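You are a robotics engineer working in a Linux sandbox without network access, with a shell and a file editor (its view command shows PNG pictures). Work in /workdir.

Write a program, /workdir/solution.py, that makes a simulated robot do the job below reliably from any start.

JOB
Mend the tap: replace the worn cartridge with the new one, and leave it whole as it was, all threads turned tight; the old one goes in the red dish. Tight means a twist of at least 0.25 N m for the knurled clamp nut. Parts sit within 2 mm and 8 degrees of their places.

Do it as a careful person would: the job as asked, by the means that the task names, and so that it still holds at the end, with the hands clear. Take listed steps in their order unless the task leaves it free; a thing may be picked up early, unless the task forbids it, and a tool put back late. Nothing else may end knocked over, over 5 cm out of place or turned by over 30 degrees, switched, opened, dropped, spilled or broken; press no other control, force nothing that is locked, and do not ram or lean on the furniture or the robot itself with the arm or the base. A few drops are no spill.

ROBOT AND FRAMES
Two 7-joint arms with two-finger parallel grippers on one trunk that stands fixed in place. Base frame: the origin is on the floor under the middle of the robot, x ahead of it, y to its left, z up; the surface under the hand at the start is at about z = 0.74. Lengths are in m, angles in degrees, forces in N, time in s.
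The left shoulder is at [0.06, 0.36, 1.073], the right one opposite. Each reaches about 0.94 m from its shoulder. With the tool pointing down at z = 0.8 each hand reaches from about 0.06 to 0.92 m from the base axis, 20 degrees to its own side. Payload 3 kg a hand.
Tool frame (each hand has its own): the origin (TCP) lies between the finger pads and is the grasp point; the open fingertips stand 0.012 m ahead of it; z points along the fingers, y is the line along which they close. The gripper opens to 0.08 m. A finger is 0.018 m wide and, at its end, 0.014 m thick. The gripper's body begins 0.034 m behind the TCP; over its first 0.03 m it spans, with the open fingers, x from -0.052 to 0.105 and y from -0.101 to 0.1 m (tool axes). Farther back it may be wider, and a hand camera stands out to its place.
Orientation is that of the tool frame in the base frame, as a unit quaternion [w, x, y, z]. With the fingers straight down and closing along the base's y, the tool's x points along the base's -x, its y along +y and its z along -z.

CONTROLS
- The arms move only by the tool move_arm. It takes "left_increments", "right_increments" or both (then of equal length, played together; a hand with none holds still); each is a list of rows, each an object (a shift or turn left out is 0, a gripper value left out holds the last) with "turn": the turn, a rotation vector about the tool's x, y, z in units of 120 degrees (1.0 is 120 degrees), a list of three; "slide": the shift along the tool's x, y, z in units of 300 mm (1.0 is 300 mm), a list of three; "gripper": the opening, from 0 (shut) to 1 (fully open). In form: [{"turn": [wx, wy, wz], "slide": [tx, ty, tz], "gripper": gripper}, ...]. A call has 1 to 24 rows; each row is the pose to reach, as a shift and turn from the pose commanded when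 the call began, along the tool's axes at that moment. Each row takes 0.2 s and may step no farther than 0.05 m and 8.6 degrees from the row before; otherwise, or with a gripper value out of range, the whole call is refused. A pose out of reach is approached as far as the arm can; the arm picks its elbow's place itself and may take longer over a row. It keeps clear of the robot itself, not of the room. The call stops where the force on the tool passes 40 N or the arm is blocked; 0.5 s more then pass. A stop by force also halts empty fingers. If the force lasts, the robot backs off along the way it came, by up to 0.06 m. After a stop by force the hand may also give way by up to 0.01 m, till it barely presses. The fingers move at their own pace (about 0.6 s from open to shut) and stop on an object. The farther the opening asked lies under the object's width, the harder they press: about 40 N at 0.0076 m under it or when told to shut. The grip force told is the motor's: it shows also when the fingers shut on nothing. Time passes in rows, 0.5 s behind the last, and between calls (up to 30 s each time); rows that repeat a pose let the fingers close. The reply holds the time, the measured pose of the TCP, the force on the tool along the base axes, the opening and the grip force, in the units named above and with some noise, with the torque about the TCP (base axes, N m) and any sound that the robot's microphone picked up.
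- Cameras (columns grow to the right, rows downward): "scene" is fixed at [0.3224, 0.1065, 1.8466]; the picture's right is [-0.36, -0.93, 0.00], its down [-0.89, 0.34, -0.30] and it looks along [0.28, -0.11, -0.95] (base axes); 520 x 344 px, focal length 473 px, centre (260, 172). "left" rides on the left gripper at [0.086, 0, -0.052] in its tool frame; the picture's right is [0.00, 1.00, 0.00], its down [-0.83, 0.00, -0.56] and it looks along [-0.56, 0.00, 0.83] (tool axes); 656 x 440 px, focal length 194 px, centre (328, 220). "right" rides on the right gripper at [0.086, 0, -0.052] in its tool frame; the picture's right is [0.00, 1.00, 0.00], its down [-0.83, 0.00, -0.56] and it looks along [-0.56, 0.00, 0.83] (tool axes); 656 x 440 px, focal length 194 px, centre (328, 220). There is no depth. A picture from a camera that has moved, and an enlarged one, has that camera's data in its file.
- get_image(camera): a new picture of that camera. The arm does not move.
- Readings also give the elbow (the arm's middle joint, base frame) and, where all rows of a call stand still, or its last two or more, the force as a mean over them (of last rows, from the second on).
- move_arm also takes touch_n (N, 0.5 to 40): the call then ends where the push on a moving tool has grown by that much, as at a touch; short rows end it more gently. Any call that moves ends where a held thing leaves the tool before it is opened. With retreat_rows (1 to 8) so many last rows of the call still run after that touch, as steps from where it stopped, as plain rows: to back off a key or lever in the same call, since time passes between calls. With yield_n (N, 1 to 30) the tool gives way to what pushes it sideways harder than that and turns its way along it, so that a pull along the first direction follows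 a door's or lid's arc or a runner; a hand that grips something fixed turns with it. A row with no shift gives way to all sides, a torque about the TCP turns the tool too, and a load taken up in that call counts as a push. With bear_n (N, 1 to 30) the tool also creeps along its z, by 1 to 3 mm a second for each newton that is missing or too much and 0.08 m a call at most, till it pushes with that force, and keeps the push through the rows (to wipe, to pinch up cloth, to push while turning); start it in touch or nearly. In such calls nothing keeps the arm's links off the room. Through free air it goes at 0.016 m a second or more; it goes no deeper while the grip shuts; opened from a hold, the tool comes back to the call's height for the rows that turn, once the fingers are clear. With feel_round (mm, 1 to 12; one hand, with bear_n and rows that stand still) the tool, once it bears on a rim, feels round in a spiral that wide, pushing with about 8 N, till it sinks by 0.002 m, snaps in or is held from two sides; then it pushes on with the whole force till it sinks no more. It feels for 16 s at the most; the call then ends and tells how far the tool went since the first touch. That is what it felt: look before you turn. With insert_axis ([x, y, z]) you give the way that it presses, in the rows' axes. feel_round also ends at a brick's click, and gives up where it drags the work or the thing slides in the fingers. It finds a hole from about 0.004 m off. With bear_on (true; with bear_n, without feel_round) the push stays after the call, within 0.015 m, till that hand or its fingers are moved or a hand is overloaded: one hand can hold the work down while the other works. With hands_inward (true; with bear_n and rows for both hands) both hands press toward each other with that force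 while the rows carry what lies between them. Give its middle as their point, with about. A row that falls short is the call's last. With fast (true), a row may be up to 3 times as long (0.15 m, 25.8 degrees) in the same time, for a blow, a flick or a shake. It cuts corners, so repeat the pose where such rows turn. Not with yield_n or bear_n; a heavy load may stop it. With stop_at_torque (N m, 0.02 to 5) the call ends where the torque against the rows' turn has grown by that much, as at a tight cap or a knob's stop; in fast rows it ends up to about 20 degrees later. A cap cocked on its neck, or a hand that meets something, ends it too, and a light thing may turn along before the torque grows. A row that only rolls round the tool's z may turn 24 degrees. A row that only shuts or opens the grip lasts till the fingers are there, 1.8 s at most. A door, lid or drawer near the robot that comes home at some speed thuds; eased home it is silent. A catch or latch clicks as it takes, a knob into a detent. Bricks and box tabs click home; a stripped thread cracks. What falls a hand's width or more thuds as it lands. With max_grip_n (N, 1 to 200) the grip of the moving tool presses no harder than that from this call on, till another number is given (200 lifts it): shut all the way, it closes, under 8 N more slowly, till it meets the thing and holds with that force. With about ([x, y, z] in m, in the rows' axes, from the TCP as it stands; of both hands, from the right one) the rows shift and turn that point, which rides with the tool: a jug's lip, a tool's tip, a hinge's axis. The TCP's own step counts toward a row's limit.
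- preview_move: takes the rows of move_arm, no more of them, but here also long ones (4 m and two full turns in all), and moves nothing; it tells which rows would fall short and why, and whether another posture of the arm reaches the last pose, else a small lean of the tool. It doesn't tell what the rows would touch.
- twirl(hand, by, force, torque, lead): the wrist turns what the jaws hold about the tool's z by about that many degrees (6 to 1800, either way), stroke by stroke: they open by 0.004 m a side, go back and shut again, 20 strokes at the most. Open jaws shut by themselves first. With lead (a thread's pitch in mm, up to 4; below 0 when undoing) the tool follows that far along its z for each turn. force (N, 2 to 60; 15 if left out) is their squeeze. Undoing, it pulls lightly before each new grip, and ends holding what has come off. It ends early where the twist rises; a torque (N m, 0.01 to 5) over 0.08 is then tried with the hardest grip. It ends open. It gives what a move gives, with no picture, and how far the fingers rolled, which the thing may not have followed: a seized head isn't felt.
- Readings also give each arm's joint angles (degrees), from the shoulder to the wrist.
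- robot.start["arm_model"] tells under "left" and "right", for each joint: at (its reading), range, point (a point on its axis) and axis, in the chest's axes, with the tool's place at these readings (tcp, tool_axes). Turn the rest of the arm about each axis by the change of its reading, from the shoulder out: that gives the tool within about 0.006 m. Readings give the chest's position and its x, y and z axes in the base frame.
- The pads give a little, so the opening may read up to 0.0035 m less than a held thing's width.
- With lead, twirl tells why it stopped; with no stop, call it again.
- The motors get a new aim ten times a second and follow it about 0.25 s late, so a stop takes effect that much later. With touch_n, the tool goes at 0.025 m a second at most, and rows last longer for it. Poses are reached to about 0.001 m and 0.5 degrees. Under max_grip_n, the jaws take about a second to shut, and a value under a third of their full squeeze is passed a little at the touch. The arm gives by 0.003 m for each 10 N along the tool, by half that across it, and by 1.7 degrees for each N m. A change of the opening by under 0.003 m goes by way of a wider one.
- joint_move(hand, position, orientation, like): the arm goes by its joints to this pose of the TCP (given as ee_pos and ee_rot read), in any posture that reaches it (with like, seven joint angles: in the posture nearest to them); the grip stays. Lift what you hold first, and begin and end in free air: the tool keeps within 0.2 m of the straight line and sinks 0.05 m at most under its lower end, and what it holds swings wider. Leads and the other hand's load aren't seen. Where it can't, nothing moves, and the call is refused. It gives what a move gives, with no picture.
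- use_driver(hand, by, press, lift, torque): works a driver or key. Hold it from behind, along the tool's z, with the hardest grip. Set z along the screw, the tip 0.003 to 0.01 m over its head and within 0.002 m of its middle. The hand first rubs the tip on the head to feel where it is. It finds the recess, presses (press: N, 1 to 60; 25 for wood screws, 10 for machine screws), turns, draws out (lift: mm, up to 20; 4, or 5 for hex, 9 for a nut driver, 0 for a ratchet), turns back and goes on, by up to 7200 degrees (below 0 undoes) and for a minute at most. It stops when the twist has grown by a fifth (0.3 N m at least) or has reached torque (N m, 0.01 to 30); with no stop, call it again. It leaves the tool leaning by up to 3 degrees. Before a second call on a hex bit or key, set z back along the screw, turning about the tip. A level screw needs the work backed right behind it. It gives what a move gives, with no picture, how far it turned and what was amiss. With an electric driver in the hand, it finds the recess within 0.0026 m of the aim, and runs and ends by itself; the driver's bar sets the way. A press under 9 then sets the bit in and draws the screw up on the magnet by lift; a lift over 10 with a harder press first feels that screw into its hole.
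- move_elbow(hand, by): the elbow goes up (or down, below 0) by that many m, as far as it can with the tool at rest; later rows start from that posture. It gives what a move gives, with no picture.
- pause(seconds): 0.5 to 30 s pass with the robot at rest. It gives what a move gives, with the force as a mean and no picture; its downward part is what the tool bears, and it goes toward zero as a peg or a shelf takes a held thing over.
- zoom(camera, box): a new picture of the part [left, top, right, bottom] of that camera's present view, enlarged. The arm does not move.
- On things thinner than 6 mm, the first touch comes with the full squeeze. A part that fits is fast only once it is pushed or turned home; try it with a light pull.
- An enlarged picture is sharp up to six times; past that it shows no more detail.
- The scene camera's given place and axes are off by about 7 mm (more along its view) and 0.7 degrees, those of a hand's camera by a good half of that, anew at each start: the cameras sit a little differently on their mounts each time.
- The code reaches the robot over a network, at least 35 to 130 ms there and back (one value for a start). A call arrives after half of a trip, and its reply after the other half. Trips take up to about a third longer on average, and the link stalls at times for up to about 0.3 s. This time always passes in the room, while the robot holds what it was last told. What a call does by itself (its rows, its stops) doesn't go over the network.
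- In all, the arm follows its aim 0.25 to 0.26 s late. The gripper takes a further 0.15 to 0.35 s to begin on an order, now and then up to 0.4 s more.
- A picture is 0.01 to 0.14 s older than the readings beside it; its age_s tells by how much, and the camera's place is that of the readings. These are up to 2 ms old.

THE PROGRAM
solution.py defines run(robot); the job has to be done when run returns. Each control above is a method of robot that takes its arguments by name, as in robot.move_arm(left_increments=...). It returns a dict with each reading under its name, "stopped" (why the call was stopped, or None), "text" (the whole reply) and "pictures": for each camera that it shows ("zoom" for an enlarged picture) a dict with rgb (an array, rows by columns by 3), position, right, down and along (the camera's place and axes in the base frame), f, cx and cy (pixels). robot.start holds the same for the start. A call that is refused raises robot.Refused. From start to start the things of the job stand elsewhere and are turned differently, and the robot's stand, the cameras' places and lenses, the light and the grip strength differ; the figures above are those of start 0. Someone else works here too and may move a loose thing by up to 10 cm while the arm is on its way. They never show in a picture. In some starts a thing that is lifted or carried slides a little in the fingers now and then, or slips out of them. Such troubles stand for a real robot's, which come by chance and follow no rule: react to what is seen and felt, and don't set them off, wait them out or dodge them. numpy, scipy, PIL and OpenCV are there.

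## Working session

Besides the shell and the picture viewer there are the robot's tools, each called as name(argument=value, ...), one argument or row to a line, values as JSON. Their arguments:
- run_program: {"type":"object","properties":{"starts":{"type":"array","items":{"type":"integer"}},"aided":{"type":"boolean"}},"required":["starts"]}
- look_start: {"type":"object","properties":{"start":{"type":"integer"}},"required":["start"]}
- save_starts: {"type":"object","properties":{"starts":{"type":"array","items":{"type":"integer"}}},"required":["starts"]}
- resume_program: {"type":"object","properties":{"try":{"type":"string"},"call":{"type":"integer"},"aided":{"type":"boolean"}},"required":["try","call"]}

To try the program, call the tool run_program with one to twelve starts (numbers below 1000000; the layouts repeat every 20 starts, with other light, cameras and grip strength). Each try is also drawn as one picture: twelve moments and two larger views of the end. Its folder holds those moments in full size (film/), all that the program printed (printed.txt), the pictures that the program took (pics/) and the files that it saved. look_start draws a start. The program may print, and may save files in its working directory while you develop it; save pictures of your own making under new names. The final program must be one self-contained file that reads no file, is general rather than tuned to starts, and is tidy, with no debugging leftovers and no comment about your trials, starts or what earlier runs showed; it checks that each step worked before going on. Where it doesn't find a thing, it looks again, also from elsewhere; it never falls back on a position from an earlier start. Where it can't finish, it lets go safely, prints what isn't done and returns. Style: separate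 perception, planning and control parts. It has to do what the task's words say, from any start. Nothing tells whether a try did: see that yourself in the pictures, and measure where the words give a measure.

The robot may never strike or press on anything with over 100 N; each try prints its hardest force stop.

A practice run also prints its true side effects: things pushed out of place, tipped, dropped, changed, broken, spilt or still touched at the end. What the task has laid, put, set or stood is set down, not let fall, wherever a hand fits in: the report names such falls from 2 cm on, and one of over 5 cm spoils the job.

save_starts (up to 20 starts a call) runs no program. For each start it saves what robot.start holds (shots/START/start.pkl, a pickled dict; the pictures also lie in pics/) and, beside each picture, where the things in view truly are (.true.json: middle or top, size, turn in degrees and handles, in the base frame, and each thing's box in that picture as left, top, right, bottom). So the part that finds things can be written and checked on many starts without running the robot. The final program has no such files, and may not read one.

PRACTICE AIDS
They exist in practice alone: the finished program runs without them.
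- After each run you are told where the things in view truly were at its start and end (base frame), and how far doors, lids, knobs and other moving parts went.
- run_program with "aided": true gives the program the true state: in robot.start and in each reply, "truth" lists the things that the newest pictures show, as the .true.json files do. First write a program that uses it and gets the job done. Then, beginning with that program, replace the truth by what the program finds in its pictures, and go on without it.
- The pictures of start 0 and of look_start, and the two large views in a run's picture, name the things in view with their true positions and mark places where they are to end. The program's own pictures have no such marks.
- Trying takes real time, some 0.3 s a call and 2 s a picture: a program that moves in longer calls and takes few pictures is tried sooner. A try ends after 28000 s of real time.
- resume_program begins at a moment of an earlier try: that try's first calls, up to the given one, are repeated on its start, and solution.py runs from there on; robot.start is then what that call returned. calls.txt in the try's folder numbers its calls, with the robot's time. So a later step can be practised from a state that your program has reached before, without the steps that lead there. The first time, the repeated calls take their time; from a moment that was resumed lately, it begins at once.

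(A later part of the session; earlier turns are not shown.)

```bash
cd /workdir; cat src/h_job.py
```

```text
# ======================================================================================
# The job
# ======================================================================================

ATTEMPTS = 7
THREAD_HELD, THREAD_START = 4.5 * MM, 8.5 * MM
TORQUE = 0.33


class Job:
    """Each step starts from what is known of the scene, so that it can be begun anew after a mishap."""

    def __init__(self, robot):
        self.link, self.scene = Link(robot), Scene()
        self.hands = {side: Hand(self.link, self.scene, side) for side in SIDES}
        for side, hand in self.hands.items():
            hand.partner = self.hands[OTHER[side]]
        self.scout = Scout(self.hands, self.scene)

    def steps(self):
        yield "look the table over", self.scout.survey
        for part in (LEVER, DOME, NUT):
            yield f"take the {part.name} off", functools.partial(self.put_aside, part)
        yield "put the worn cartridge in the red dish", self.discard
        for part in (NEW, NUT, DOME, LEVER):
            yield f"fit the {part.name}", functools.partial(self.fit, part)
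        yield "see that the worn cartridge is still in the dish", self.confirm_discarded
        yield "clear the hands", self.withdraw

    # ---- taking and setting down

    def holder(self):
        return next((hand for hand in self.hands.values() if hand.part), None)

    @contextlib.contextmanager
    def wary(self, tool):
        """If what the hand does at this pose fails, shun the pose and look what stands round it."""
        try:
            yield
        except Trouble:
            self.scene.snags.append(tool)
            self.scout.review(tool[:3, 3])
            raise

    def take(self, part, onward=lambda side, hold: True):
        """The hand that holds the part so that onward(side, hold) agrees; it is passed on or set down if need be."""
        for _ in range(4):
            hand = self.holder() or self.pick(part, onward)
            if tilt_of(hand.grip.rest) > 0 and not onward(hand.side, hand.hold):
                hand = self.hand_over(hand)
            if onward(hand.side, hand.hold):
                return hand
            self.park(hand, SIDES)
        raise Trouble(f"the {part.name} cannot be held as is needed")

    def reach_for(self, part, onward):
        """Bring a hand to just above the part, looking at it on the way; returns the hand and its grip."""
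        scene, scout = self.scene, self.scout
        scout.find(TAP, part)
        side, grip = plan_grip(scene, part, SIDES, onward)
        hand = self.hands[side]
        hand.travel(backed(scene.pose(part) @ grip.pose, 0.04))
        scout.inspect(hand, TAP if part in scene.mounted else part)
        _, grip = plan_grip(scene, part, [side], onward)
        hand.approach(backed(scene.pose(part) @ grip.pose, 0.04), opening=grip.opening)
        if not scene.on_tap(part):
            scout.inspect(hand, part)
            hand.approach(backed(scene.pose(part) @ grip.pose, 0.04))
        return hand, grip

    def pick(self, part, onward):
        """Grip the part and lift it clear; returns the hand."""
        scene = self.scene
        hand, grip = self.reach_for(part, onward)
        pose, on_tap = scene.pose(part), scene.on_tap(part)
        scene.lose(part)
        with self.wary(pose @ grip.pose):
            hand.feel_to(pose @ grip.pose)
            hold, rise = inverse(hand.pose) @ pose, part.draw if on_tap else 0.02
            if part is NUT and on_tap:
                threaded = pose[2, 3] < scene.seat(NUT)[2, 3] + THREAD_HELD
                if threaded or not hand.lift(part, grip, hold, rise, force=6):
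                    self.unscrew(hand)
            if not (hand.part or hand.lift(part, grip, hold, rise, force=15)):
                raise Trouble("it does not come free")
        hand.rise()
        return hand

    def hand_over(self, giver):
        """Let the other hand take the held part from above its top, if it can; returns the hand that then has it."""
        taker, part = giver.partner, giver.part
        giver.travel(lookout(giver.side))
        self.scout.measure_hold(giver)
        plan = plan_handover(self.scene, self.link.arms, part, giver.side, giver.hold, giver.grip)
        if plan is None:
            return giver
        tool, grip = plan
        try:
            giver.swing(tool)
            taker.swing(backed(tool @ giver.hold @ grip.pose, 0.09))
            taker.move(backed(tool @ giver.hold @ grip.pose, 0.04), opening=grip.opening)
            pose = self.scout.locate_offered(taker)
            taker.feel_to(pose @ grip.pose)
            taker.grasp(part, grip, inverse(taker.pose) @ pose)
            giver.release()
        finally:
            for hand in (taker, giver) if giver.part else (giver, taker):
                hand.move(backed(hand.aim, 0.06))
            for hand in (giver, taker):
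                hand.swing(lookout(hand.side))
        return taker

    def set_down(self, hand, pose):
        """Lower the held part till it rests at the pose, let go, and look that it stays."""
        part = hand.part
        hand.approach(shifted(pose @ inverse(hand.hold), 0.04 * UP))
        self.scout.measure_hold(hand)
        tool = pose @ inverse(hand.hold)
        with self.wary(tool):
            if not (hand.lower_to(tool) and self.scout.is_down(hand, pose)):
                raise Trouble("it did not come to rest where it was to be set down")
        self.scene.note(part, pose)
        hand.release()
        hand.rise()
        self.scout.inspect(hand, part)

    def park(self, hand, sides):
        """Set the held part down on the table where the hands of these sides reach it."""
        places = parking_places(self.scene, hand.part, sides, self.scene.loose.get(TAP, hand.pose)[:3, 3])
        self.set_down(hand, plan_setting(self.scene, hand.part, hand.side, hand.hold, hand.grip, places))

    def put_aside(self, part):
        hand = self.take(part)
        self.park(hand, [hand.side])

    def discard(self):
        scene, scout = self.scene, self.scout
        scout.find(TAP, DISH)
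        hand = self.take(WORN, lambda side, hold: stretch(side, easy_pose(side, scene.pose(DISH)[:3, 3])) <= 1)
        hand.travel(easy_pose(hand.side, scene.pose(DISH)[:3, 3]))
        scout.inspect(hand, DISH)
        middle = scene.pose(DISH)[:3, 3] + 4 * MM * UP
        self.set_down(hand, plan_setting(scene, WORN, hand.side, hand.hold, hand.grip, [(0, middle)]))
        scout.inspect(hand, DISH)
        if not scene.in_dish(WORN):
            raise Trouble("the worn cartridge is not in the dish")

    def confirm_discarded(self):
        if not self.holder():
            for thing in (DISH, WORN):
                self.scout.visit(thing)
        if self.holder() or not self.scene.in_dish(WORN):
            self.discard()

    # ---- work at the tap

    def fit(self, part):
        scene = self.scene

        def can_seat(side, hold):
            return is_plain(hold) and any(np.isfinite(cost) for cost, _ in seatings(scene, part, side, hold))

        self.scout.find(TAP)
        hand = self.take(part, can_seat)
        if not (self.seat(hand) or self.seat(hand)):
            self.park(hand, [hand.side])
            raise Trouble("it does not go onto its seat")
        scene.lost[part] = hand.pose[:3, 3]
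        hand.release()
        tight = part is not NUT or self.screw_on(hand)
        if not self.scout.check_seat(hand, part):
            raise Trouble("it is not seen on its seat")
        hand.rise()
        if not tight or part is LEVER and not self.link.snapped:
            raise Trouble("it is not fast")

    def seat(self, hand):
        """Bring the held part onto its seat, or the nut onto its thread; tells whether it got there."""
        scene, part = self.scene, hand.part
        hand.travel(plan_seating(scene, part, hand.side, hand.hold))
        self.scout.inspect(hand, TAP)
        for _ in range(3):
            hold = hand.hold
            hand.approach(shifted(plan_seating(scene, part, hand.side, hold), (part.draw + 0.006) * UP))
            if not self.scout.measure_hold(hand):
                return False
            change = difference(hand.hold, hold)
            if max(abs(change[:2])) < 0.8 * MM and max(abs(change[3:])) < 1.5:
                break
        tool = plan_seating(scene, part, hand.side, hand.hold)
        self.link.sounds = ""

        def arrived():
            low = hand.pose[2, 3] - tool[2, 3] < (THREAD_START if part is NUT else 2 * MM)
            return low and (part is not LEVER or self.link.snapped)

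        hand.move(shifted(tool, -0.006 * UP), step=0.003, touch_n=4)
        for _ in range(2):
            if not arrived():
                hand.press(feel_round=3)
        hand.press()
        return arrived()

    def face_nut(self, hand, rise):
        """Put the open fingers squarely round the nut, with the wrist in the middle of its range."""
        position = self.scene.seat(NUT)[:3, 3] + (NUT.grip + rise) * UP
        hand.move(easy_pose(hand.side, position), opening=hand.grip.opening)

    @staticmethod
    def unscrew(hand):
        """Undo the nut till it is off. Where it catches on the end of its thread, a short turn back frees it."""
        for _ in range(5):
            reason = hand.twirl(by=-1500, lead=-2)
            if "come off" in reason:
                return
            if reason:
                hand.twirl(by=60, lead=2, torque=0.08)
        hand.set_fingers(0.08)
        raise Trouble("the nut does not come off its thread")

    def screw_on(self, hand):
        """Run the nut down and tighten it, somewhat over what is asked; tells whether the twist rose that far."""
        self.face_nut(hand, 5 * MM)
        hand.twirl(by=800, lead=2)
        for _ in range(4):
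            self.face_nut(hand, MM)
            if "torque asked" in hand.twirl(by=360, lead=2, torque=TORQUE):
                return True
        return False

    # ---- ending

    def withdraw(self):
        for hand in sorted(self.hands.values(), key=lambda hand: hand.pose[2, 3]):
            hand.rest()

    def let_go(self, hand):
        """Lower the held part straight down till it rests on something, and open the fingers."""
        hand.move(at_height(hand.aim, self.scene.height), step=0.005, touch_n=3)
        hand.release()

    def give_up(self):
        """Set down what is held and clear the hands, as far as that goes."""
        for action in (lambda hand: self.park(hand, [hand.side]), self.let_go):
            if self.holder():
                attempt("set the held part down", lambda: self.holder() and action(self.holder()), 2)
        attempt("clear the hands", self.withdraw, 2)


def attempt(name, step, count):
    """Try the step up to so many times; tells whether it worked."""
    for _ in range(count):
        try:
            step()
            return True
        except (Trouble, ValueError) as trouble:
            print(f"Trying to {name}: {trouble}.")
    return False


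def run(robot):
    job = Job(robot)
    steps = list(job.steps())
    for index, (name, step) in enumerate(steps):
        if not attempt(name, step, ATTEMPTS):
            job.give_up()
            print("Not done: " + "; ".join(name for name, _ in steps[index:]) + ".")
            return
    print("The tap is mended.")
```

```bash
cd /workdir; cat src/a_geometry.py src/b_models.py
```

```text
"""Mend the mixer tap: change the worn cartridge for the new one and fit all parts again.

Geometry and models say what the things are like, perception finds them in pictures,
planning chooses hands, grips and places, control moves the arms, and the job ties them together.
"""
import contextlib
import copy
import functools
import itertools
from dataclasses import dataclass, replace

import cv2
import numpy as np
from scipy import ndimage
from scipy.optimize import least_squares
from scipy.spatial import ConvexHull, cKDTree
from scipy.spatial.transform import Rotation

# ======================================================================================
# Geometry: poses are 4 x 4 matrices, lengths are in m and angles in degrees
# ======================================================================================

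MM = 0.001
UP = np.array([0.0, 0.0, 1.0])


class Trouble(Exception):
    """A step did not work; the text says what is amiss."""


class Refusal(Trouble):
    """A move was not begun, so everything is as it was."""


def wrap(angle, period=360):
    return (angle + period / 2) % period - period / 2


def heading(yaw):
    return np.array([np.cos(np.radians(yaw)), np.sin(np.radians(yaw)), 0.0])


def frame(position=(0, 0, 0), yaw=0.0, pitch=0.0, roll=0.0):
    pose = np.eye(4)
    pose[:3, :3] = Rotation.from_euler("ZYX", [yaw, pitch, roll], degrees=True).as_matrix()
    pose[:3, 3] = position
    return pose


def inverse(pose):
    result = np.eye(4)
    result[:3, :3] = pose[:3, :3].T
    result[:3, 3] = -pose[:3, :3].T @ pose[:3, 3]
    return result


def apply(pose, points):
    return np.asarray(points) @ pose[:3, :3].T + pose[:3, 3]


def nudged(pose, step):
    """The pose shifted by step[:3] and turned about its origin by step[3:], in the outer axes."""
    result = pose.copy()
    result[:3, :3] = Rotation.from_rotvec(step[3:], degrees=True).as_matrix() @ pose[:3, :3]
    result[:3, 3] += step[:3]
    return result


def difference(pose, origin):
    """The step that nudges origin onto pose."""
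    turn = Rotation.from_matrix(pose[:3, :3] @ origin[:3, :3].T).as_rotvec(degrees=True)
    return np.r_[pose[:3, 3] - origin[:3, 3], turn]


def shifted(pose, shift):
    return frame(shift) @ pose


def swung(pose, point, turn):
    """The pose turned about a point by a rotation vector."""
    return shifted(nudged(frame(), [0, 0, 0, *turn]) @ shifted(pose, np.negative(point)), point)


def tilted(pose, point, angles, spacing):
    """The pose tilted about the point by each of the angles, in directions so many degrees apart."""
    return [swung(pose, point, angle * heading(way)) for angle in angles for way in range(0, 360, spacing)]


def yaw_of(pose):
    return np.degrees(np.arctan2(pose[1, 0], pose[0, 0]))


def tilt_of(pose):
    return np.degrees(np.arccos(np.clip(pose[2, 2], -1, 1)))


def flat_distance(a, b):
    return np.linalg.norm(np.asarray(a)[..., :2] - np.asarray(b)[..., :2], axis=-1)


def tool_pose(position, yaw, lean=(0, 0)):
    """A hand that points down with this yaw and then leans by a level rotation vector."""
    return nudged(frame(position, yaw, pitch=180), [0, 0, 0, *lean, 0])


def tool_angles(pose):
    """The yaw and the lean that tool_pose would need."""
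    axis = np.cross(-UP, pose[:3, 2])
    sine = np.linalg.norm(axis)
    lean = axis / max(sine, 1e-9) * np.degrees(np.arctan2(sine, -pose[2, 2]))
    return yaw_of(nudged(pose, [0, 0, 0, *-lean]) @ frame(pitch=180)), lean[:2]


def at_height(pose, height):
    return shifted(pose, (height - pose[2, 3]) * UP)


def backed(pose, distance):
    """The hand drawn back along its fingers."""
    return pose @ frame(-distance * UP)


# ======================================================================================
# Models: the shapes of the things, as unions of convex solids
# ======================================================================================


class Solid:
    """A convex piece of a model, given by its corners in mm.

    weight tells how much its edges count, and flat that it is a plain surface on which things may lie."""

    def __init__(self, corners, weight=1.0, flat=False):
        self.hull, self.weight, self.flat = ConvexHull(np.asarray(corners, float) * MM), weight, flat
        self.planes = np.unique(self.hull.equations.round(6), axis=0)

    def edges(self):
        """Each edge as its two ends, the normals of the faces that meet in it, and its weight."""
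        normals = self.hull.equations[:, :3]
        for i, (corners, neighbours) in enumerate(zip(self.hull.simplices, self.hull.neighbors)):
            for k, j in enumerate(neighbours):
                if j > i and normals[i] @ normals[j] < 0.9999:
                    yield (*self.hull.points[np.delete(corners, k)], normals[i], normals[j], self.weight)

    def distance(self, points):
        return (points @ self.planes[:, :3].T + self.planes[:, 3]).max(axis=-1)

    def hides(self, points, eye):
        planes = self.planes
        here = points @ planes[:, :3].T + planes[:, 3] + 0.15 * MM
        there = planes[:, :3] @ eye + planes[:, 3] + 0.15 * MM
        crossing = here / (here - there + 1e-12)
        enter = np.where(here > 0, np.where(there > 0, 2, crossing), 0).max(axis=-1)
        leave = np.where((there > 0) & (here <= 0), crossing, 1).min(axis=-1)
        return enter < leave


class Shell:
    """The outer form of a hollow piece: it shows the edges of a solid, but hides and blocks nothing."""

    def __init__(self, corners, weight=1.0):
        self.edges, self.weight = Solid(corners, weight).edges, weight


class Loop:
    """A closed line on a level face that looks up (side 1) or down: a mark or the rim of a hole."""

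    def __init__(self, corners, side=1, weight=1.0):
        self.corners, self.normal, self.weight = np.asarray(corners, float) * MM, side * UP, weight

    def edges(self):
        for a, b in zip(self.corners, np.roll(self.corners, 1, axis=0)):
            yield a, b, self.normal, self.normal, self.weight


def ring(radius, z, at=(0, 0), sides=48, phase=0):
    angles = np.radians(phase + np.arange(sides) * 360 / sides)
    return np.c_[at[0] + radius * np.cos(angles), at[1] + radius * np.sin(angles), np.full(sides, z)]


def turned(*profile, weight=1.0, **form):
    """A solid about the z axis from (radius, height) pairs."""
    return Solid(np.vstack([ring(radius, z, **form) for radius, z in profile]), weight)


def block(xs, ys, zs, **kind):
    return Solid(list(itertools.product(xs, ys, zs)), **kind)


def rounded(xs, ys, zs, radius):
    """The corners of a box with rounded edges."""
    ball = np.vstack([ring(np.cos(a), np.sin(a), sides=16) for a in np.radians(np.arange(-90, 91, 22.5))])
    inner = itertools.product(*((low + radius, high - radius) for low, high in (xs, ys, zs)))
    return np.unique(np.vstack([corner + radius * ball for corner in inner]).round(4), axis=0)


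def slanted(corners, height, pitch):
    return apply(frame((0, 0, height), pitch=pitch), corners)


class Model:
    """What shows of a thing: the creases and outlines of its solids, and the loops on them."""

    def __init__(self, *pieces, spacing=1.5 * MM):
        self.pieces = pieces
        self.solids = [piece for piece in pieces if isinstance(piece, Solid)]
        self.corners = np.vstack([solid.hull.points for solid in self.solids])
        self.middle, self.size = (self.corners.min(axis=0) + self.corners.max(axis=0)) / 2, np.ptp(self.corners, axis=0)
        rows = [np.zeros((0, 15))]
        for a, b, one, other, weight in (edge for piece in pieces if piece.weight for edge in piece.edges()):
            length = np.linalg.norm(b - a)
            count = max(1, round(length / spacing))
            sharp = not 0.86 < one @ other < 0.99995
            rest = np.r_[(b - a) / length, one, other, sharp, length / count, weight]
            rows.append(np.c_[a + np.outer((np.arange(count) + 0.5) / count, b - a), np.tile(rest, (count, 1))])
        rows = np.vstack(rows)
        self.points, self.tangents, self.one, self.other = np.split(rows[:, :12], 4, axis=1)
        self.sharp, self.lengths, self.weights = rows[:, 12] > 0, rows[:, 13], rows[:, 14]

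    def skin(self):
        """Points about 5 mm apart along the edges."""
        return self.points[np.unique((self.points / (5 * MM)).round(), axis=0, return_index=True)[1]]

    def distance(self, points):
        return np.min([solid.distance(points) for solid in self.solids], axis=0)

    def hides(self, points, eye):
        return np.any([solid.hides(points, eye) for solid in self.solids if solid.distance(eye) > 0], axis=0)

    def visible(self, eye):
        """The indices of the edge points that are seen from the eye."""
        rays = eye - self.points
        one, other = (self.one * rays).sum(axis=1) > 0, (self.other * rays).sum(axis=1) > 0
        chosen = np.flatnonzero(np.where(self.sharp, one | other, one != other))
        return chosen[~self.hides(self.points[chosen], eye)]


def pan(length, width, depth):
    """An open flat container with round corners: its outer form, a floor and four walls."""
    x, y = length / 2, width / 2
    form = [ring(radius, z, at=(sx * (x - 12), sy * (y - 12)), sides=24)
            for radius, z in ((11.5, 0), (12.25, depth - 1.5)) for sx in (-1, 1) for sy in (-1, 1)]
    walls = [((8 - x, x - 8), (s * (y - 4), s * (y - 1.5))) for s in (-1, 1)]
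    walls += [((s * (x - 4), s * (x - 1.5)), (8 - y, y - 8)) for s in (-1, 1)]
    return Model(Shell(np.vstack(form)), block((5 - x, x - 5), (5 - y, y - 5), (0, 4), weight=0, flat=True),
                 *(block(xs, ys, (0, depth - 0.5), weight=0) for xs, ys in walls), spacing=3 * MM)


def gripper(opening):
    return gripper_model(round(opening / MM))


@functools.cache
def gripper_model(opening_mm):
    """The hand in the tool frame: pads, fingers, rail, wrist and camera."""
    h = opening_mm / 2
    pads = [(h, 12), (h + 10, 12), (h, -10), (h + 16, -10)]
    links = [(h + 5, -10), (h + 16, -10), (h + 16, -34), (h + 28, -34)]
    fingers = [Solid([(x, side * y, z) for x in (-half, half) for y, z in outline])
               for outline, half in ((pads, 9.5), (links, 11)) for side in (-1, 1)]
    rail = Solid([(s * x, y, z) for s in (-1, 1) for y in (-102, 102) for x, z in ((20, -34), (32, -70), (32, -110))])
    wrist = turned((53, -60), (56, -300), sides=8)
    return Model(*fingers, rail, wrist, block((62, 107), (-20, 20), (-78, -34)), spacing=5 * MM)


@dataclass(frozen=True, eq=False)
class Thing:
    name: str
    model: Model
    period: float  # the turn after which it looks the same; 0 if it is round
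    tint: tuple | None  # its colour as against the table's wood, if it has one of its own


@dataclass(frozen=True, eq=False)
class Part(Thing):
    width: float  # across the place where it is gripped
    grip: float  # the height of that place over its foot
    seat: float  # the height of its foot on the tap, over the table
    draw: float  # how far it rises till it is free of the tap
    falls: tuple  # pitch and roll of the ways it can lie, besides upright
    spots: tuple  # where to take it when it has fallen: a point, the width there, the way across (None if round)


TAP = Thing("tap", Model(
    Solid(rounded((-65, 105), (-55, 55), (0, 18.3), 4.5), flat=True),
    *(turned((4.75, 17), (4.75, 22), at=(x, y), sides=6, phase=30, weight=3) for x in (-45, 45) for y in (-40, 40)),
    turned((35.9, 17), (35.9, 19.5), (31, 25.5), weight=0.5),
    turned((28, 25), (28, 107)),
    turned((20.5, 106), (20.5, 117), weight=0.5),
    Solid(slanted(np.vstack([ring(11.4, z, sides=24) for z in (15, 119)]), 59, 79.5), weight=0.5),
), period=360, tint=(-0.24, -0.36))
DISH = Thing("red dish", pan(120, 120, 22), period=90, tint=(0.48, -0.22))
TRAY = Thing("tray", pan(240, 170, 12), period=180, tint=(-0.14, -0.25))
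CARTRIDGE = Model(
    turned((17.5, 0), (17.5, 38), (16.5, 39)),
    turned((12.5, 38), (12.5, 50), (11.4, 51)),
    block((-4.9, 4.9), (-4.9, 4.9), (50, 72.5)),
    *(Loop([(s * x, y, 39) for x, y in ((12.8, -1.5), (17.5, -1.5), (17.5, 1.5), (12.8, 1.5))], weight=3)
      for s in (-1, 1)))
NEW = Part("new cartridge", CARTRIDGE, period=180, tint=(-0.32, -0.58), width=0.024, grip=0.054, seat=0.080, draw=0.043,
           falls=((0, 90), (45, 90)),
           spots=(*(((0, 0, height), 0.035, None) for height in (0.009, 0.019, 0.03)),
                  ((0, 0, 0.05), 0.024, None), ((0, 0, 0.036), 0.072, (0, 0, 1))))
WORN = replace(NEW, name="worn cartridge", tint=None)
NUT = Part("clamp nut", Model(
    turned((24.5, 0), (24.5, 13), (23.6, 14)),
    Loop(ring(13.1, 14)), Loop(ring(21, 0), side=-1),
), period=0, tint=(0.05, 0.32), width=0.048, grip=0.0145, seat=0.108, draw=0.05,
    falls=((0, 180),), spots=(((0, 0, 0.007), 0.048, None),))
DOME = Part("dome cover", Model(
    turned((28, 0), (28, 16.2), (26.8, 20.6), (23, 24), (13.8, 25.9)),
    Loop(ring(13.5, 25.9)), Loop(ring(26, 0), side=-1),
), period=0, tint=None, width=0.055, grip=0.015, seat=0.107, draw=0.05,
    falls=((0, 180),), spots=(((0, 0, 0.008), 0.055, None),))
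LEVER = Part("lever", Model(
    turned((20.9, 0), (20.9, 21.4), (15, 27.2)),
    Solid(slanted(rounded((12, 89.5), (-10, 10), (-4.6, 0), 2.2), 21.9, -8), weight=0.5),
    *(Loop(ring(2.75, 27.2, at=(0, y), sides=24), weight=3) for y in (-5, 5)),
), period=360, tint=None, width=0.042, grip=0.017, seat=0.134, draw=0.025,
    falls=((-3, 180), (7, 90), (7, -90)),
    spots=(((0, 0, 0.009), 0.042, None), ((0, 0, -0.001), 0.042, None), ((0.08, 0, 0.031), 0.0046, (-0.139, 0, 0.99))))


def grounded(model, pose):
    """The pose shifted so that the model rests on the plane z = 0, with its middle over the origin."""
    corners = apply(pose, model.corners)
    low, high = corners.min(axis=0), corners.max(axis=0)
    return shifted(pose, -np.r_[(low + high)[:2] / 2, low[2]])


def resting_poses(thing, fallen):
    """The ways in which a thing can stand, or lie if it has fallen."""
    for pitch, roll in [(0, 0), *(thing.falls if fallen else ())]:
        period = 360 if abs(roll) == 90 else thing.period
        for yaw in np.arange(0, period or 1, 10):
            yield grounded(thing.model, frame(yaw=yaw, pitch=pitch, roll=roll))


def leaning(part, pose):
    """The pose, and the ways in which the part may lean from it on something."""
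    return [pose, *tilted(pose, apply(pose, part.model.middle), (14, 28), 45)]


def levelled(part, pose):
    """How a part would lie if it were laid down flat from this pose."""
    axis = np.cross(UP, pose[:3, 2])
    turn = -wrap(tilt_of(pose), 90) * axis / max(np.linalg.norm(axis), 1e-9)
    return grounded(part.model, nudged(pose, [0, 0, 0, *turn]))
```

```bash
cd /workdir; cat src/c_perception.py src/d_scene.py
```

```text
# ======================================================================================
# Perception: fitting the models to the edges in pictures
# ======================================================================================

MOUNT = frame((0.0864, 0, -0.0525), pitch=-34.2) @ frame(yaw=90)
WOOD = np.array([0.19, 0.30])
HIDDEN = 0.2
HINT, FAINT, FAIR, CLEAR = 0.13, 0.19, 0.23, 0.3


class View:
    """A picture of a hand's camera, with the oriented edges and the colours found in it.

    carried lists the models that ride with the camera, with their poses in the tool frame: the hand, then its load."""

    DIRECTIONS = 12

    def __init__(self, picture, tool, mount, carried):
        self.rgb = np.asarray(picture["rgb"], np.float32)
        self.f, self.centre = picture["f"], np.array([picture["cx"], picture["cy"]]) - 0.5
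        self.size = np.array(self.rgb.shape[1::-1])
        self.tool, self.mount, self.carried = tool, mount, carried
        self._maps = {}

    @property
    def eye(self):
        return apply(self.tool, self.mount[:3, 3])

    def project(self, points):
        local = apply(inverse(self.tool @ self.mount), points)
        return self.centre + self.f * local[..., :2] / np.maximum(local[..., 2:], 1e-3)

    def inside(self, pixels, border=3):
        return ((pixels > border) & (pixels < self.size - 1 - border)).all(axis=-1)

    def with_hand(self, others):
        return [*((model, self.tool @ pose) for model, pose in self.carried), *others]

    def screened(self, points, others=()):
        hidden = np.zeros(points.shape[:-1], bool)
        for model, pose in self.with_hand(others):
            back = inverse(pose)
            hidden |= model.hides(apply(back, points), apply(back, self.eye))
        return hidden

    def pixels_per_metre(self, point):
        return self.f / max(apply(inverse(self.tool @ self.mount), point)[2], 0.02)

    def edges(self):
        """The picture's sharp edges: a search tree of their places, their normals' angles, their weights."""
        image = cv2.GaussianBlur(np.sqrt(self.rgb + 10), (0, 0), 1.0)
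        image += image - image.mean(axis=2, keepdims=True)
        gx, gy = (cv2.Sobel(image, -1, *order, scale=1 / 8) for order in ((1, 0), (0, 1)))
        xx, xy, yy = ((a * b).sum(axis=2) for a, b in ((gx, gx), (gx, gy), (gy, gy)))
        angle = 0.5 * np.arctan2(cv2.GaussianBlur(2 * xy, (0, 0), 1.2), cv2.GaussianBlur(xx - yy, (0, 0), 1.2))
        c, s = np.cos(angle), np.sin(angle)
        strength = np.sqrt(np.maximum(xx * c * c + 2 * xy * c * s + yy * s * s, 0))
        v, u = np.indices(angle.shape, np.float32)
        far, before, after, beyond = (
            cv2.remap(strength, u + k * c, v + k * s, cv2.INTER_LINEAR, borderMode=cv2.BORDER_REPLICATE)
            for k in (-3, -1, 1, 3))
        sharpness = strength - np.minimum(far, beyond)
        peak = (strength >= before) & (strength > after) & (sharpness > max(0.04, 1.5 * np.median(strength)))
        offset = 0.5 * (after - before)[peak] / (2 * strength - before - after)[peak]
        places = np.c_[u[peak] + offset * c[peak], v[peak] + offset * s[peak]]
        return cKDTree(places), angle[peak], 1 / (1 + (0.17 / sharpness[peak]) ** 2)

    def evidence(self, pixels, angles, slack):
        """How much more edge there is at these pixels in these directions than in others, within slack pixels."""
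        if slack not in self._maps:
            (_, normals, weights), (v, u) = self.edges, self.edge_pixels
            maps = np.zeros((self.DIRECTIONS, self.size[1] + 2, self.size[0] + 2), np.float32)
            disc = cv2.getStructuringElement(cv2.MORPH_ELLIPSE, (2 * slack + 1,) * 2)
            for k, layer in enumerate(maps):
                layer[v + 1, u + 1] = weights * np.cos(normals - k * np.pi / self.DIRECTIONS) ** 16
                layer[:] = cv2.GaussianBlur(cv2.dilate(layer, disc), (0, 0), 0.3 + 0.5 * slack)
            maps -= maps.mean(axis=0)
            maps[:, [0, -1]] = maps[:, :, [0, -1]] = 0
            self._maps[slack] = maps
        u, v = np.moveaxis(np.clip(pixels + 1.5, 0, self.size + 1).astype(int), -1, 0)
        direction = np.round(angles * self.DIRECTIONS / np.pi).astype(int) % self.DIRECTIONS
        return self._maps[slack][direction, v, u]

    def sample(self, image, points):
        """The image's values where the points show; not a number outside it."""
        pixels = self.project(points)
        u, v = np.moveaxis(np.clip(pixels + 0.5, 0, self.size - 1).astype(int), -1, 0)
        return np.where(self.inside(pixels), image[v, u], np.nan)

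    def colours(self):
        """Each pixel's tint (log ratios of red to green and green to blue) and lightness, as against the wood."""
        logs = np.log(cv2.GaussianBlur(self.rgb, (0, 0), 1.2) + 12)
        tints, lightness = -np.diff(logs, axis=2), logs.mean(axis=2)
        wood = WOOD
        for _ in range(4):
            apart = np.linalg.norm(tints - wood, axis=2)
            near = apart < apart.min() + 0.08
            wood = np.median(tints[near], axis=0)
        return tints - wood, lightness - np.median(lightness[near])

    def apart_from(self, others, clutter=()):
        """The same view without the edges that the hand, these things and these points account for."""
        covered = np.zeros(self.rgb.shape[:2], np.uint8)
        for pixel in self.project(clutter).clip(-2e4, 2e4).round().astype(int) if len(clutter) else ():
            cv2.circle(covered, tuple(map(int, pixel)), 4, 1, cv2.FILLED)
        for model, pose in self.with_hand(others):
            margin = round(1.5 + 2 * MM * self.pixels_per_metre(pose[:3, 3]))
            eye, mask = apply(inverse(pose), self.eye), np.zeros_like(covered)
            for solid in model.solids:
                pixels = self.project(apply(pose, solid.hull.points))
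                if not solid.flat and solid.distance(eye) > 0:
                    cv2.fillConvexPoly(mask, cv2.convexHull(pixels.clip(-2e4, 2e4).round().astype(np.int32)), 1)
            for pixel in Outline(self, model, pose).pixels.round().astype(int):
                cv2.circle(mask, tuple(map(int, pixel)), 1, 1, cv2.FILLED)
            covered |= cv2.dilate(mask, cv2.getStructuringElement(cv2.MORPH_ELLIPSE, (2 * margin + 1,) * 2))
        tree, angles, weights = self.edges
        rest = copy.copy(self)
        rest.edges, rest._maps = (tree, angles, weights * (1 - covered[self.edge_pixels])), {}
        return rest

    @property
    def edge_pixels(self):
        return tuple(np.clip(self.edges[0].data.round().astype(int), 0, self.size - 1).T[::-1])

    def likeness(self, tint):
        """How much each pixel suggests a thing of that tint; without one, any thing with sharp edges."""
        if tint is None:
            image = np.zeros(self.rgb.shape[:2], np.float32)
            image[self.edge_pixels] = self.edges[2] ** 2
            return cv2.GaussianBlur(image, (0, 0), 2)
        tints, lightness = self.colours
        depth = tints @ tint / np.dot(tint, tint)
        aside = np.linalg.norm(tints - depth[..., None] * tint, axis=2) / np.linalg.norm(tint)
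        misfit = 0.5 * (aside / 0.25) ** 2 + np.maximum(depth - 1.2, 0) + np.maximum(lightness, 0) / 0.08
        return np.clip(2.2 * depth - 1.2, 0, 1) * np.exp(-misfit)

    def table_wood(self):
        """The largest stretch of wood-coloured pixels that no step in lightness cuts."""
        tints, lightness = self.colours
        along = WOOD / np.linalg.norm(WOOD)
        depth, hue = tints @ along, tints @ [along[1], -along[0]]
        smooth = ndimage.gaussian_gradient_magnitude(lightness, 1) < 0.025
        wooden = (depth > -0.11) & (depth < 0.2) & (abs(hue) < 0.055)
        labels, _ = ndimage.label(ndimage.binary_erosion(wooden & smooth))
        largest = labels == np.bincount(labels[labels > 0], minlength=2).argmax()
        return ndimage.binary_dilation(largest, iterations=4, mask=wooden)


class Outline:
    """The edges of a model that a view would show if the model stood at this pose.

    Its length counts a little of what is hidden too, so that a sliver of a thing never makes a good fit."""

    def __init__(self, view, model, pose, others=()):
        chosen = model.visible(apply(inverse(pose), view.eye))
        points = apply(pose, model.points[chosen])
        pixels = view.project(points)
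        along = view.project(points + model.tangents[chosen] @ pose[:3, :3].T * model.lengths[chosen, None]) - pixels
        weights = np.linalg.norm(along, axis=1) * model.weights[chosen]
        shown = view.inside(pixels) & ~view.screened(points, others)
        self.view, self.local, self.pixels = view, model.points[chosen[shown]], pixels[shown]
        self.weights, self.length = weights[shown], weights @ np.where(shown, 1, HIDDEN) + 40
        self.angles = np.arctan2(along[shown, 0], -along[shown, 1])
        self.normals = np.c_[np.cos(self.angles), np.sin(self.angles)]

    def thinned(self, count):
        """Keep so many points, evenly spread by weight."""
        if len(self.weights) > count:
            running = np.cumsum(self.weights)
            chosen = np.searchsorted(running, (np.arange(count) + 0.5) * running[-1] / count)
            self.local, self.pixels, self.angles = self.local[chosen], self.pixels[chosen], self.angles[chosen]
            self.weights = np.full(count, running[-1] / count)
        return self

    def support(self, pixels=None, slack=1):
        found = self.view.evidence(self.pixels if pixels is None else pixels, self.angles, slack)
        return found @ self.weights

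    def match(self, spread):
        """Pair each point with the like-directed edges about spread pixels round it."""
        tree, angles, weights = self.view.edges
        _, near = tree.query(self.pixels, k=min(int(6 + 6 * spread), tree.n))
        gaps = tree.data[near] - self.pixels[:, None]
        pull = weights[near] * np.cos(angles[near] - self.angles[:, None]) ** 16
        pull *= np.exp(-0.5 * (gaps ** 2).sum(axis=2) / spread ** 2)
        share = pull ** 2 + 1e-12
        self.targets = self.pixels + (gaps * share[..., None]).sum(axis=1) / share.sum(axis=1)[:, None]
        self.trust = np.sqrt(pull.max(axis=1) * self.weights / 12) / spread

    def errors(self, pose):
        return ((self.view.project(apply(pose, self.local)) - self.targets) * self.normals).sum(axis=1) * self.trust


@dataclass
class Sighting:
    pose: np.ndarray
    score: float


def score(views, model, pose, others=()):
    outlines = [Outline(view, model, pose, others) for view in views]
    return sum(o.support() for o in outlines) / sum(o.length for o in outlines)


def discounted(views, model, seen, others):
    """The sighting with its score lowered by what the views show of things that the model would hide."""
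    shown, length = 0, sum(Outline(view, model, seen.pose, others).length for view in views)
    for view, other in itertools.product(views, others):
        rest = [entry for entry in others if entry is not other]
        shown += Outline(view, *other, rest).support() - Outline(view, *other, [*rest, (model, seen.pose)]).support()
    return Sighting(seen.pose, seen.score - 0.35 * max(shown, 0) / length)


def refine(views, model, guess, freedom, others=(), slack=3):
    """Draw the model onto the edges nearby; freedom tells how far it may shift and turn from the guess."""
    pose, freedom = guess, np.asarray(freedom, float)
    free = np.flatnonzero(freedom)
    steps = np.diag(freedom)[free]
    for spread in (slack, slack, 3, 2, 1.5, 1, 1):
        outlines = [o for o in (Outline(view, model, pose, others) for view in views) if len(o.pixels)]
        if not outlines:
            break
        for outline in outlines:
            outline.match(spread)

        def errors(trial):
            strayed = difference(trial, guess)[free] / freedom[free]
            return np.concatenate([*(outline.errors(trial) for outline in outlines), strayed])

        now = errors(pose)
        slopes = np.array([(errors(nudged(pose, step * 0.01)) - now) / 0.01 for step in steps]).T
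        pose = nudged(pose, np.linalg.lstsq(slopes, -now, rcond=None)[0] @ steps)
    return Sighting(pose, score(views, model, pose, others))


def scan(views, model, guesses, reach, others=(), slack=3, keep=4):
    """Slide each guess over a grid within reach (x, y, z); the best few distinct poses."""
    found = []
    for guess in guesses:
        step = 1.2 * slack / max(view.pixels_per_metre(guess[:3, 3]) for view in views)
        axes = [np.arange(-int(r / step), int(r / step) + 1) * step for r in reach]
        shifts = np.stack(np.meshgrid(*axes, indexing="ij"), axis=-1)
        total, length = np.zeros(shifts.shape[:3]), 0
        for view in views:
            outline = Outline(view, model, guess, others).thinned(160)
            total += outline.support(view.project(apply(guess, outline.local) + shifts[..., None, :]), slack)
            length += outline.length
        peaks = total >= ndimage.maximum_filter(total, 3)
        found += [(value / length, guess, shift) for value, shift in zip(total[peaks], shifts[peaks])]
    found.sort(key=lambda entry: -entry[0])
    return [shifted(guess, shift) for _, guess, shift in found[:keep]]


def locate(views, model, guesses, reach, freedom, others=(), slack=3, keep=4):
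    poses = scan(views, model, guesses, reach, others, slack, keep)
    return max((refine(views, model, pose, freedom, others, slack) for pose in poses), key=lambda seen: seen.score)


def fit_held(view, part, hold):
    """Where a part sits in the fingers, in the tool frame.

    One view tells depth poorly, so a tilt or a shift across the fingers is believed only if it fits clearly better."""
    view = copy.copy(view)
    view.tool, view.carried = np.eye(4), view.carried[:1]
    spins, play = ((-10, -5, 0, 5, 10), 6) if part.period else ((0,), 1)
    guesses = [nudged(hold, [0, 0, slide, 0, 0, spin]) for slide in (0, 0.012) for spin in spins]
    straight = locate([view], part.model, guesses, (0, 0, 7 * MM), (0, 0.4 * MM, 5 * MM, 0.7, 0, play), keep=6)
    askew = locate([view], part.model, guesses, (4 * MM, 0, 7 * MM), (2 * MM, 0.4 * MM, 5 * MM, 0.7, 3, play), keep=6)
    return askew if askew.score > straight.score + 0.035 else straight


def calibrate(views, guess, loaded):
    """How the camera truly sits on its hand, from views of the tap and the (model, height) pairs on it.

    Returns the mount and the tap's sighting."""
    def load(pose):
        return [(model, shifted(pose, height * UP)) for model, height in loaded]

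    turns = [nudged(guess, [0, 0, 0, 0, 0, yaw]) for yaw in (-3, 0, 3)]
    sightings = [locate([view], TAP.model, turns, (0.016, 0.016, 0.01), (0.01, 0.01, 0.01, 1, 1, 3)) for view in views]
    starts = [(view, seen.pose) for view, seen in zip(views, sightings) if seen.score > FAINT]
    if len(starts) < 3:
        raise Trouble("the tap is not seen from enough sides")
    scales = np.array([6 * MM] * 3 + [0.6] * 3 + [0.02, 0.02, 3 * MM, 5])

    def settle(x):
        for view in views:
            view.mount = nudged(MOUNT, (x * scales)[:6])
        return nudged(guess, np.insert((x * scales)[6:], 3, [0, 0]))

    def errors(x):
        pose = settle(x)
        return np.concatenate([*(outline.errors(pose) for outline in outlines), x])

    solution = np.zeros(len(scales))
    for spread in (1, 3, 2, 1.2, 1):
        outlines = [Outline(view, TAP.model, pose, load(pose)) for view, pose in starts]
        for outline in outlines:
            outline.match(spread)
        solution = least_squares(errors, solution, loss="soft_l1").x
        tap = settle(solution)
        starts = [(view, tap) for view in views]
    return views[0].mount, Sighting(tap, score(views, TAP.model, tap, load(tap)))


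# ======================================================================================
# Perception: what is known of the things on the table
# ======================================================================================

CELL = 0.01
CELLS = np.stack(np.meshgrid(np.arange(0.25, 1.15, CELL), np.arange(-0.8, 0.8, CELL), indexing="ij"), axis=-1)
SEATED = 2 * MM


def cells_at(height):
    return np.dstack([CELLS, np.full(CELLS.shape[:2], height)])


def cell_of(points):
    return np.clip(np.round((points[..., :2] - CELLS[0, 0]) / CELL), 0, np.array(CELLS.shape[:2]) - 1).astype(int)


class Scene:
    """The last seen poses of the things, the parts that sit on the tap, and the rest of the table.

    lost tells, for a thing whose pose is not known, where to begin the search for it.
    snags lists the poses at which a hand has failed to take or to set down a part."""

    def __init__(self):
        self.height, self.walls = 0.74, (-0.5, 0.5)
        self.loose, self.mounted, self.lost = {}, [WORN, NUT, DOME, LEVER], {}
        self.top = np.ones(CELLS.shape[:2], bool)
        self.bare = self.top.copy()
        self.clutter, self.snags = np.zeros((0, 3)), []

    def seat(self, part):
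        return shifted(self.loose[TAP], part.seat * UP)

    def pose(self, thing):
        return self.seat(thing) if thing in self.mounted else self.loose.get(thing)

    def forget(self, thing):
        self.loose.pop(thing, None)
        self.mounted = [part for part in self.mounted if part is not thing]

    def lose(self, thing):
        self.lost[thing] = self.pose(thing)[:3, 3]
        self.forget(thing)

    def note(self, thing, pose):
        """Keep the pose, or that the thing is a part that sits on its seat."""
        self.forget(thing)
        if isinstance(thing, Part) and TAP in self.loose:
            offset = difference(pose, self.seat(thing))
            in_line = not thing.period or abs(wrap(offset[5], thing.period)) < 6
            if np.linalg.norm(offset[:3]) < 4 * MM and offset[2] < SEATED and tilt_of(pose) < 2.5 and in_line:
                self.mounted.append(thing)
                return
        self.loose[thing] = pose

    def others(self, *left_out):
        things = [*self.loose, *(self.mounted if TAP in self.loose else ())]
        return [(thing.model, self.pose(thing)) for thing in things if thing not in left_out]

    def obstacles(self, *left_out):
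        """Points on the known things."""
        return np.vstack([np.zeros((0, 3)), *(apply(pose, model.skin) for model, pose in self.others(*left_out))])

    def floor(self, point):
        """The height of what a thing would rest on at this point: the table, a pan or the tap's plate."""
        for thing, rise in ((TAP, 0.018), (DISH, 0.004), (TRAY, 0.004)):
            probe = [*point[:2], self.height + rise / 2]
            if thing in self.loose and thing.model.distance(apply(inverse(self.loose[thing]), probe)) < 0:
                return self.height + rise
        return self.height

    def on_tap(self, part):
        offset = self.pose(part)[:3, 3] - self.loose[TAP][:3, 3]
        return np.hypot(*offset[:2]) < 0.03 and offset[2] > 0.07

    def in_dish(self, part):
        corners = apply(inverse(self.loose[DISH]) @ self.pose(part), part.model.corners)
        return np.abs(corners[:, :2]).max() < DISH.model.size[0] / 2 and corners[:, 2].min() < 0.01

    def outline_table(self, views):
        """Find where the table's wood shows, how far the table extends, and the walls at its ends."""
        cells = cells_at(self.height)
        wood = np.array([view.sample(view.table_wood, cells) == 1 for view in views])
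        lit = np.array([view.sample(view.colours[1], cells) > -0.17 for view in views])
        rich = np.array([view.sample(view.colours[0].sum(axis=2), cells) > -0.07 for view in views])
        sure = ndimage.binary_opening((wood & lit & rich).any(axis=0), iterations=2)
        if sure.sum() * CELL ** 2 < 0.1:
            raise Trouble("the table is not seen")
        outline = cv2.convexHull(np.argwhere(sure.T).astype(np.int32))
        self.top = cv2.fillConvexPoly(np.zeros(sure.shape, np.uint8), outline, 1) > 0
        self.bare = wood.any(axis=0) & self.top
        depths = self.top.sum(axis=0)
        self.walls = CELLS[0, depths > depths.max() / 2, 1][[0, -1]]

    def carve_clutter(self, views):
        """Whatever else stands on the table reaches at most as high as no view shows wood behind it."""
        levels = np.stack([cells_at(self.height + rise) for rise in np.arange(0, 0.28, CELL)], axis=2)
        wood, strange = np.zeros(levels.shape[:3], bool), np.zeros(levels.shape[:2], bool)
        for view in views:
            seen = view.sample(view.table_wood, levels)
            known = view.screened(cells_at(self.height + 2 * MM), self.others())
            wood |= seen == 1
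            strange |= (seen[..., 0] == 0) & ~ndimage.binary_dilation(known, iterations=2)
        strange &= ndimage.binary_erosion(self.top, iterations=3) & ~wood[..., 0]
        standing = ndimage.binary_opening(strange, np.ones((4, 4)))
        self.clutter = levels[np.logical_and.accumulate(~wood, axis=2) & standing[..., None]]

    def hints(self, view, thing, tint, area):
        """The places in the area where the picture suggests the thing, the likeliest first."""
        points, known = cells_at(self.height + 0.015), self.others(thing)
        likeness = view.likeness(tint) if tint else view.apart_from(known, self.clutter).likeness(None)
        open_to_view = area & ndimage.binary_erosion(self.top) & ~view.screened(points, known)
        interest = np.nan_to_num(view.sample(likeness, points)) * open_to_view
        interest[tuple(cell_of(self.clutter).T)] = 0
        size = thing.model.size[:2].min()
        interest = ndimage.gaussian_filter(interest, size / 3 / CELL)
        while interest.max() > 0.002:
            place = CELLS[np.unravel_index(interest.argmax(), interest.shape)]
            interest[np.abs(CELLS - place).max(axis=2) < 0.04 + size / 3] = 0
            yield np.r_[place, self.floor(place)]

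    def fit_around(self, views, thing, place, reach, fallen):
        """The best fit of the thing as it might rest near the place."""
        others = self.others(thing)
        views = [view.apart_from(others) for view in views]
        guesses = [shifted(rest, place) for rest in resting_poses(thing, fallen)]
        freedom = (0.01, 0.01, 0, 0, 0, 6 if thing.period or fallen else 0)
        seen = locate(views, thing.model, guesses, (reach, reach, 0), freedom, others, slack=4, keep=6)
        step = self.floor(apply(seen.pose, thing.model.middle)) - place[2]
        if step:
            ray = seen.pose[:3, 3] - np.mean([view.eye for view in views], axis=0)
            seen = refine(views, thing.model, shifted(seen.pose, ray * step / ray[2]), freedom, others)
        return seen

    def fit_again(self, views, thing, reach, turn):
        """The fit of the thing close to its known pose. A standing cartridge looks much alike after any turn."""
        pose, others = self.pose(thing), self.others(thing)
        turns = range(-90, 90, 10) if thing.model is CARTRIDGE and tilt_of(pose) < 10 else range(-turn, turn + 1, 2)
        guesses = [nudged(pose, [0, 0, 0, 0, 0, yaw]) for yaw in turns]
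        return locate(views, thing.model, guesses, (reach, reach, 0), (4 * MM, 4 * MM, 0, 0, 0, 5), others, keep=6)

    def fit_on_tap(self, views, part, turns):
        """The fit of the part on its seat or stuck above it, turned by one of the turns."""
        guesses = [nudged(self.seat(part), [0, 0, part.draw / 2, 0, 0, turn]) for turn in turns]
        freedom = (0.8 * MM, 0.8 * MM, 5 * MM, 1, 1, 5 if part.period else 0)
        others = self.others(part)
        seen = locate(views, part.model, guesses, (MM, MM, part.draw / 2 + 3 * MM), freedom, others)
        return discounted(views, part.model, seen, others)

    def fit_askew(self, views, part, seen, guesses):
        """The sighting, or a pose near one of the guesses if that fits the views clearly better."""
        freedom, others = (5 * MM, 5 * MM, 5 * MM, 8, 8, 8), self.others(part)
        askew = locate(views, part.model, guesses, (0.014,) * 3, freedom, others, slack=6, keep=6)
        askew = discounted(views, part.model, askew, others)
        return askew if askew.score > seen.score + 0.04 else seen

    def fit_caught(self, views, part):
        """The fit of a part that may have come down on the tap in any way; a cartridge may lie across its mouth."""
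        seen, seat = self.fit_on_tap(views, part, range(0, part.period or 1, 10)), self.seat(part)
        uprights = [seen.pose, shifted(seat, part.draw / 3 * UP)]
        seen = self.fit_askew(views, part, seen, [pose for upright in uprights for pose in leaning(part, upright)])
        if part.model is CARTRIDGE and seen.score < CLEAR:
            mouth = shifted(seat, 0.04 * UP)
            seen = self.fit_askew(views, part, seen, tilted(mouth, mouth[:3, 3], (42, 55, 68, 81), 15))
        return seen
```

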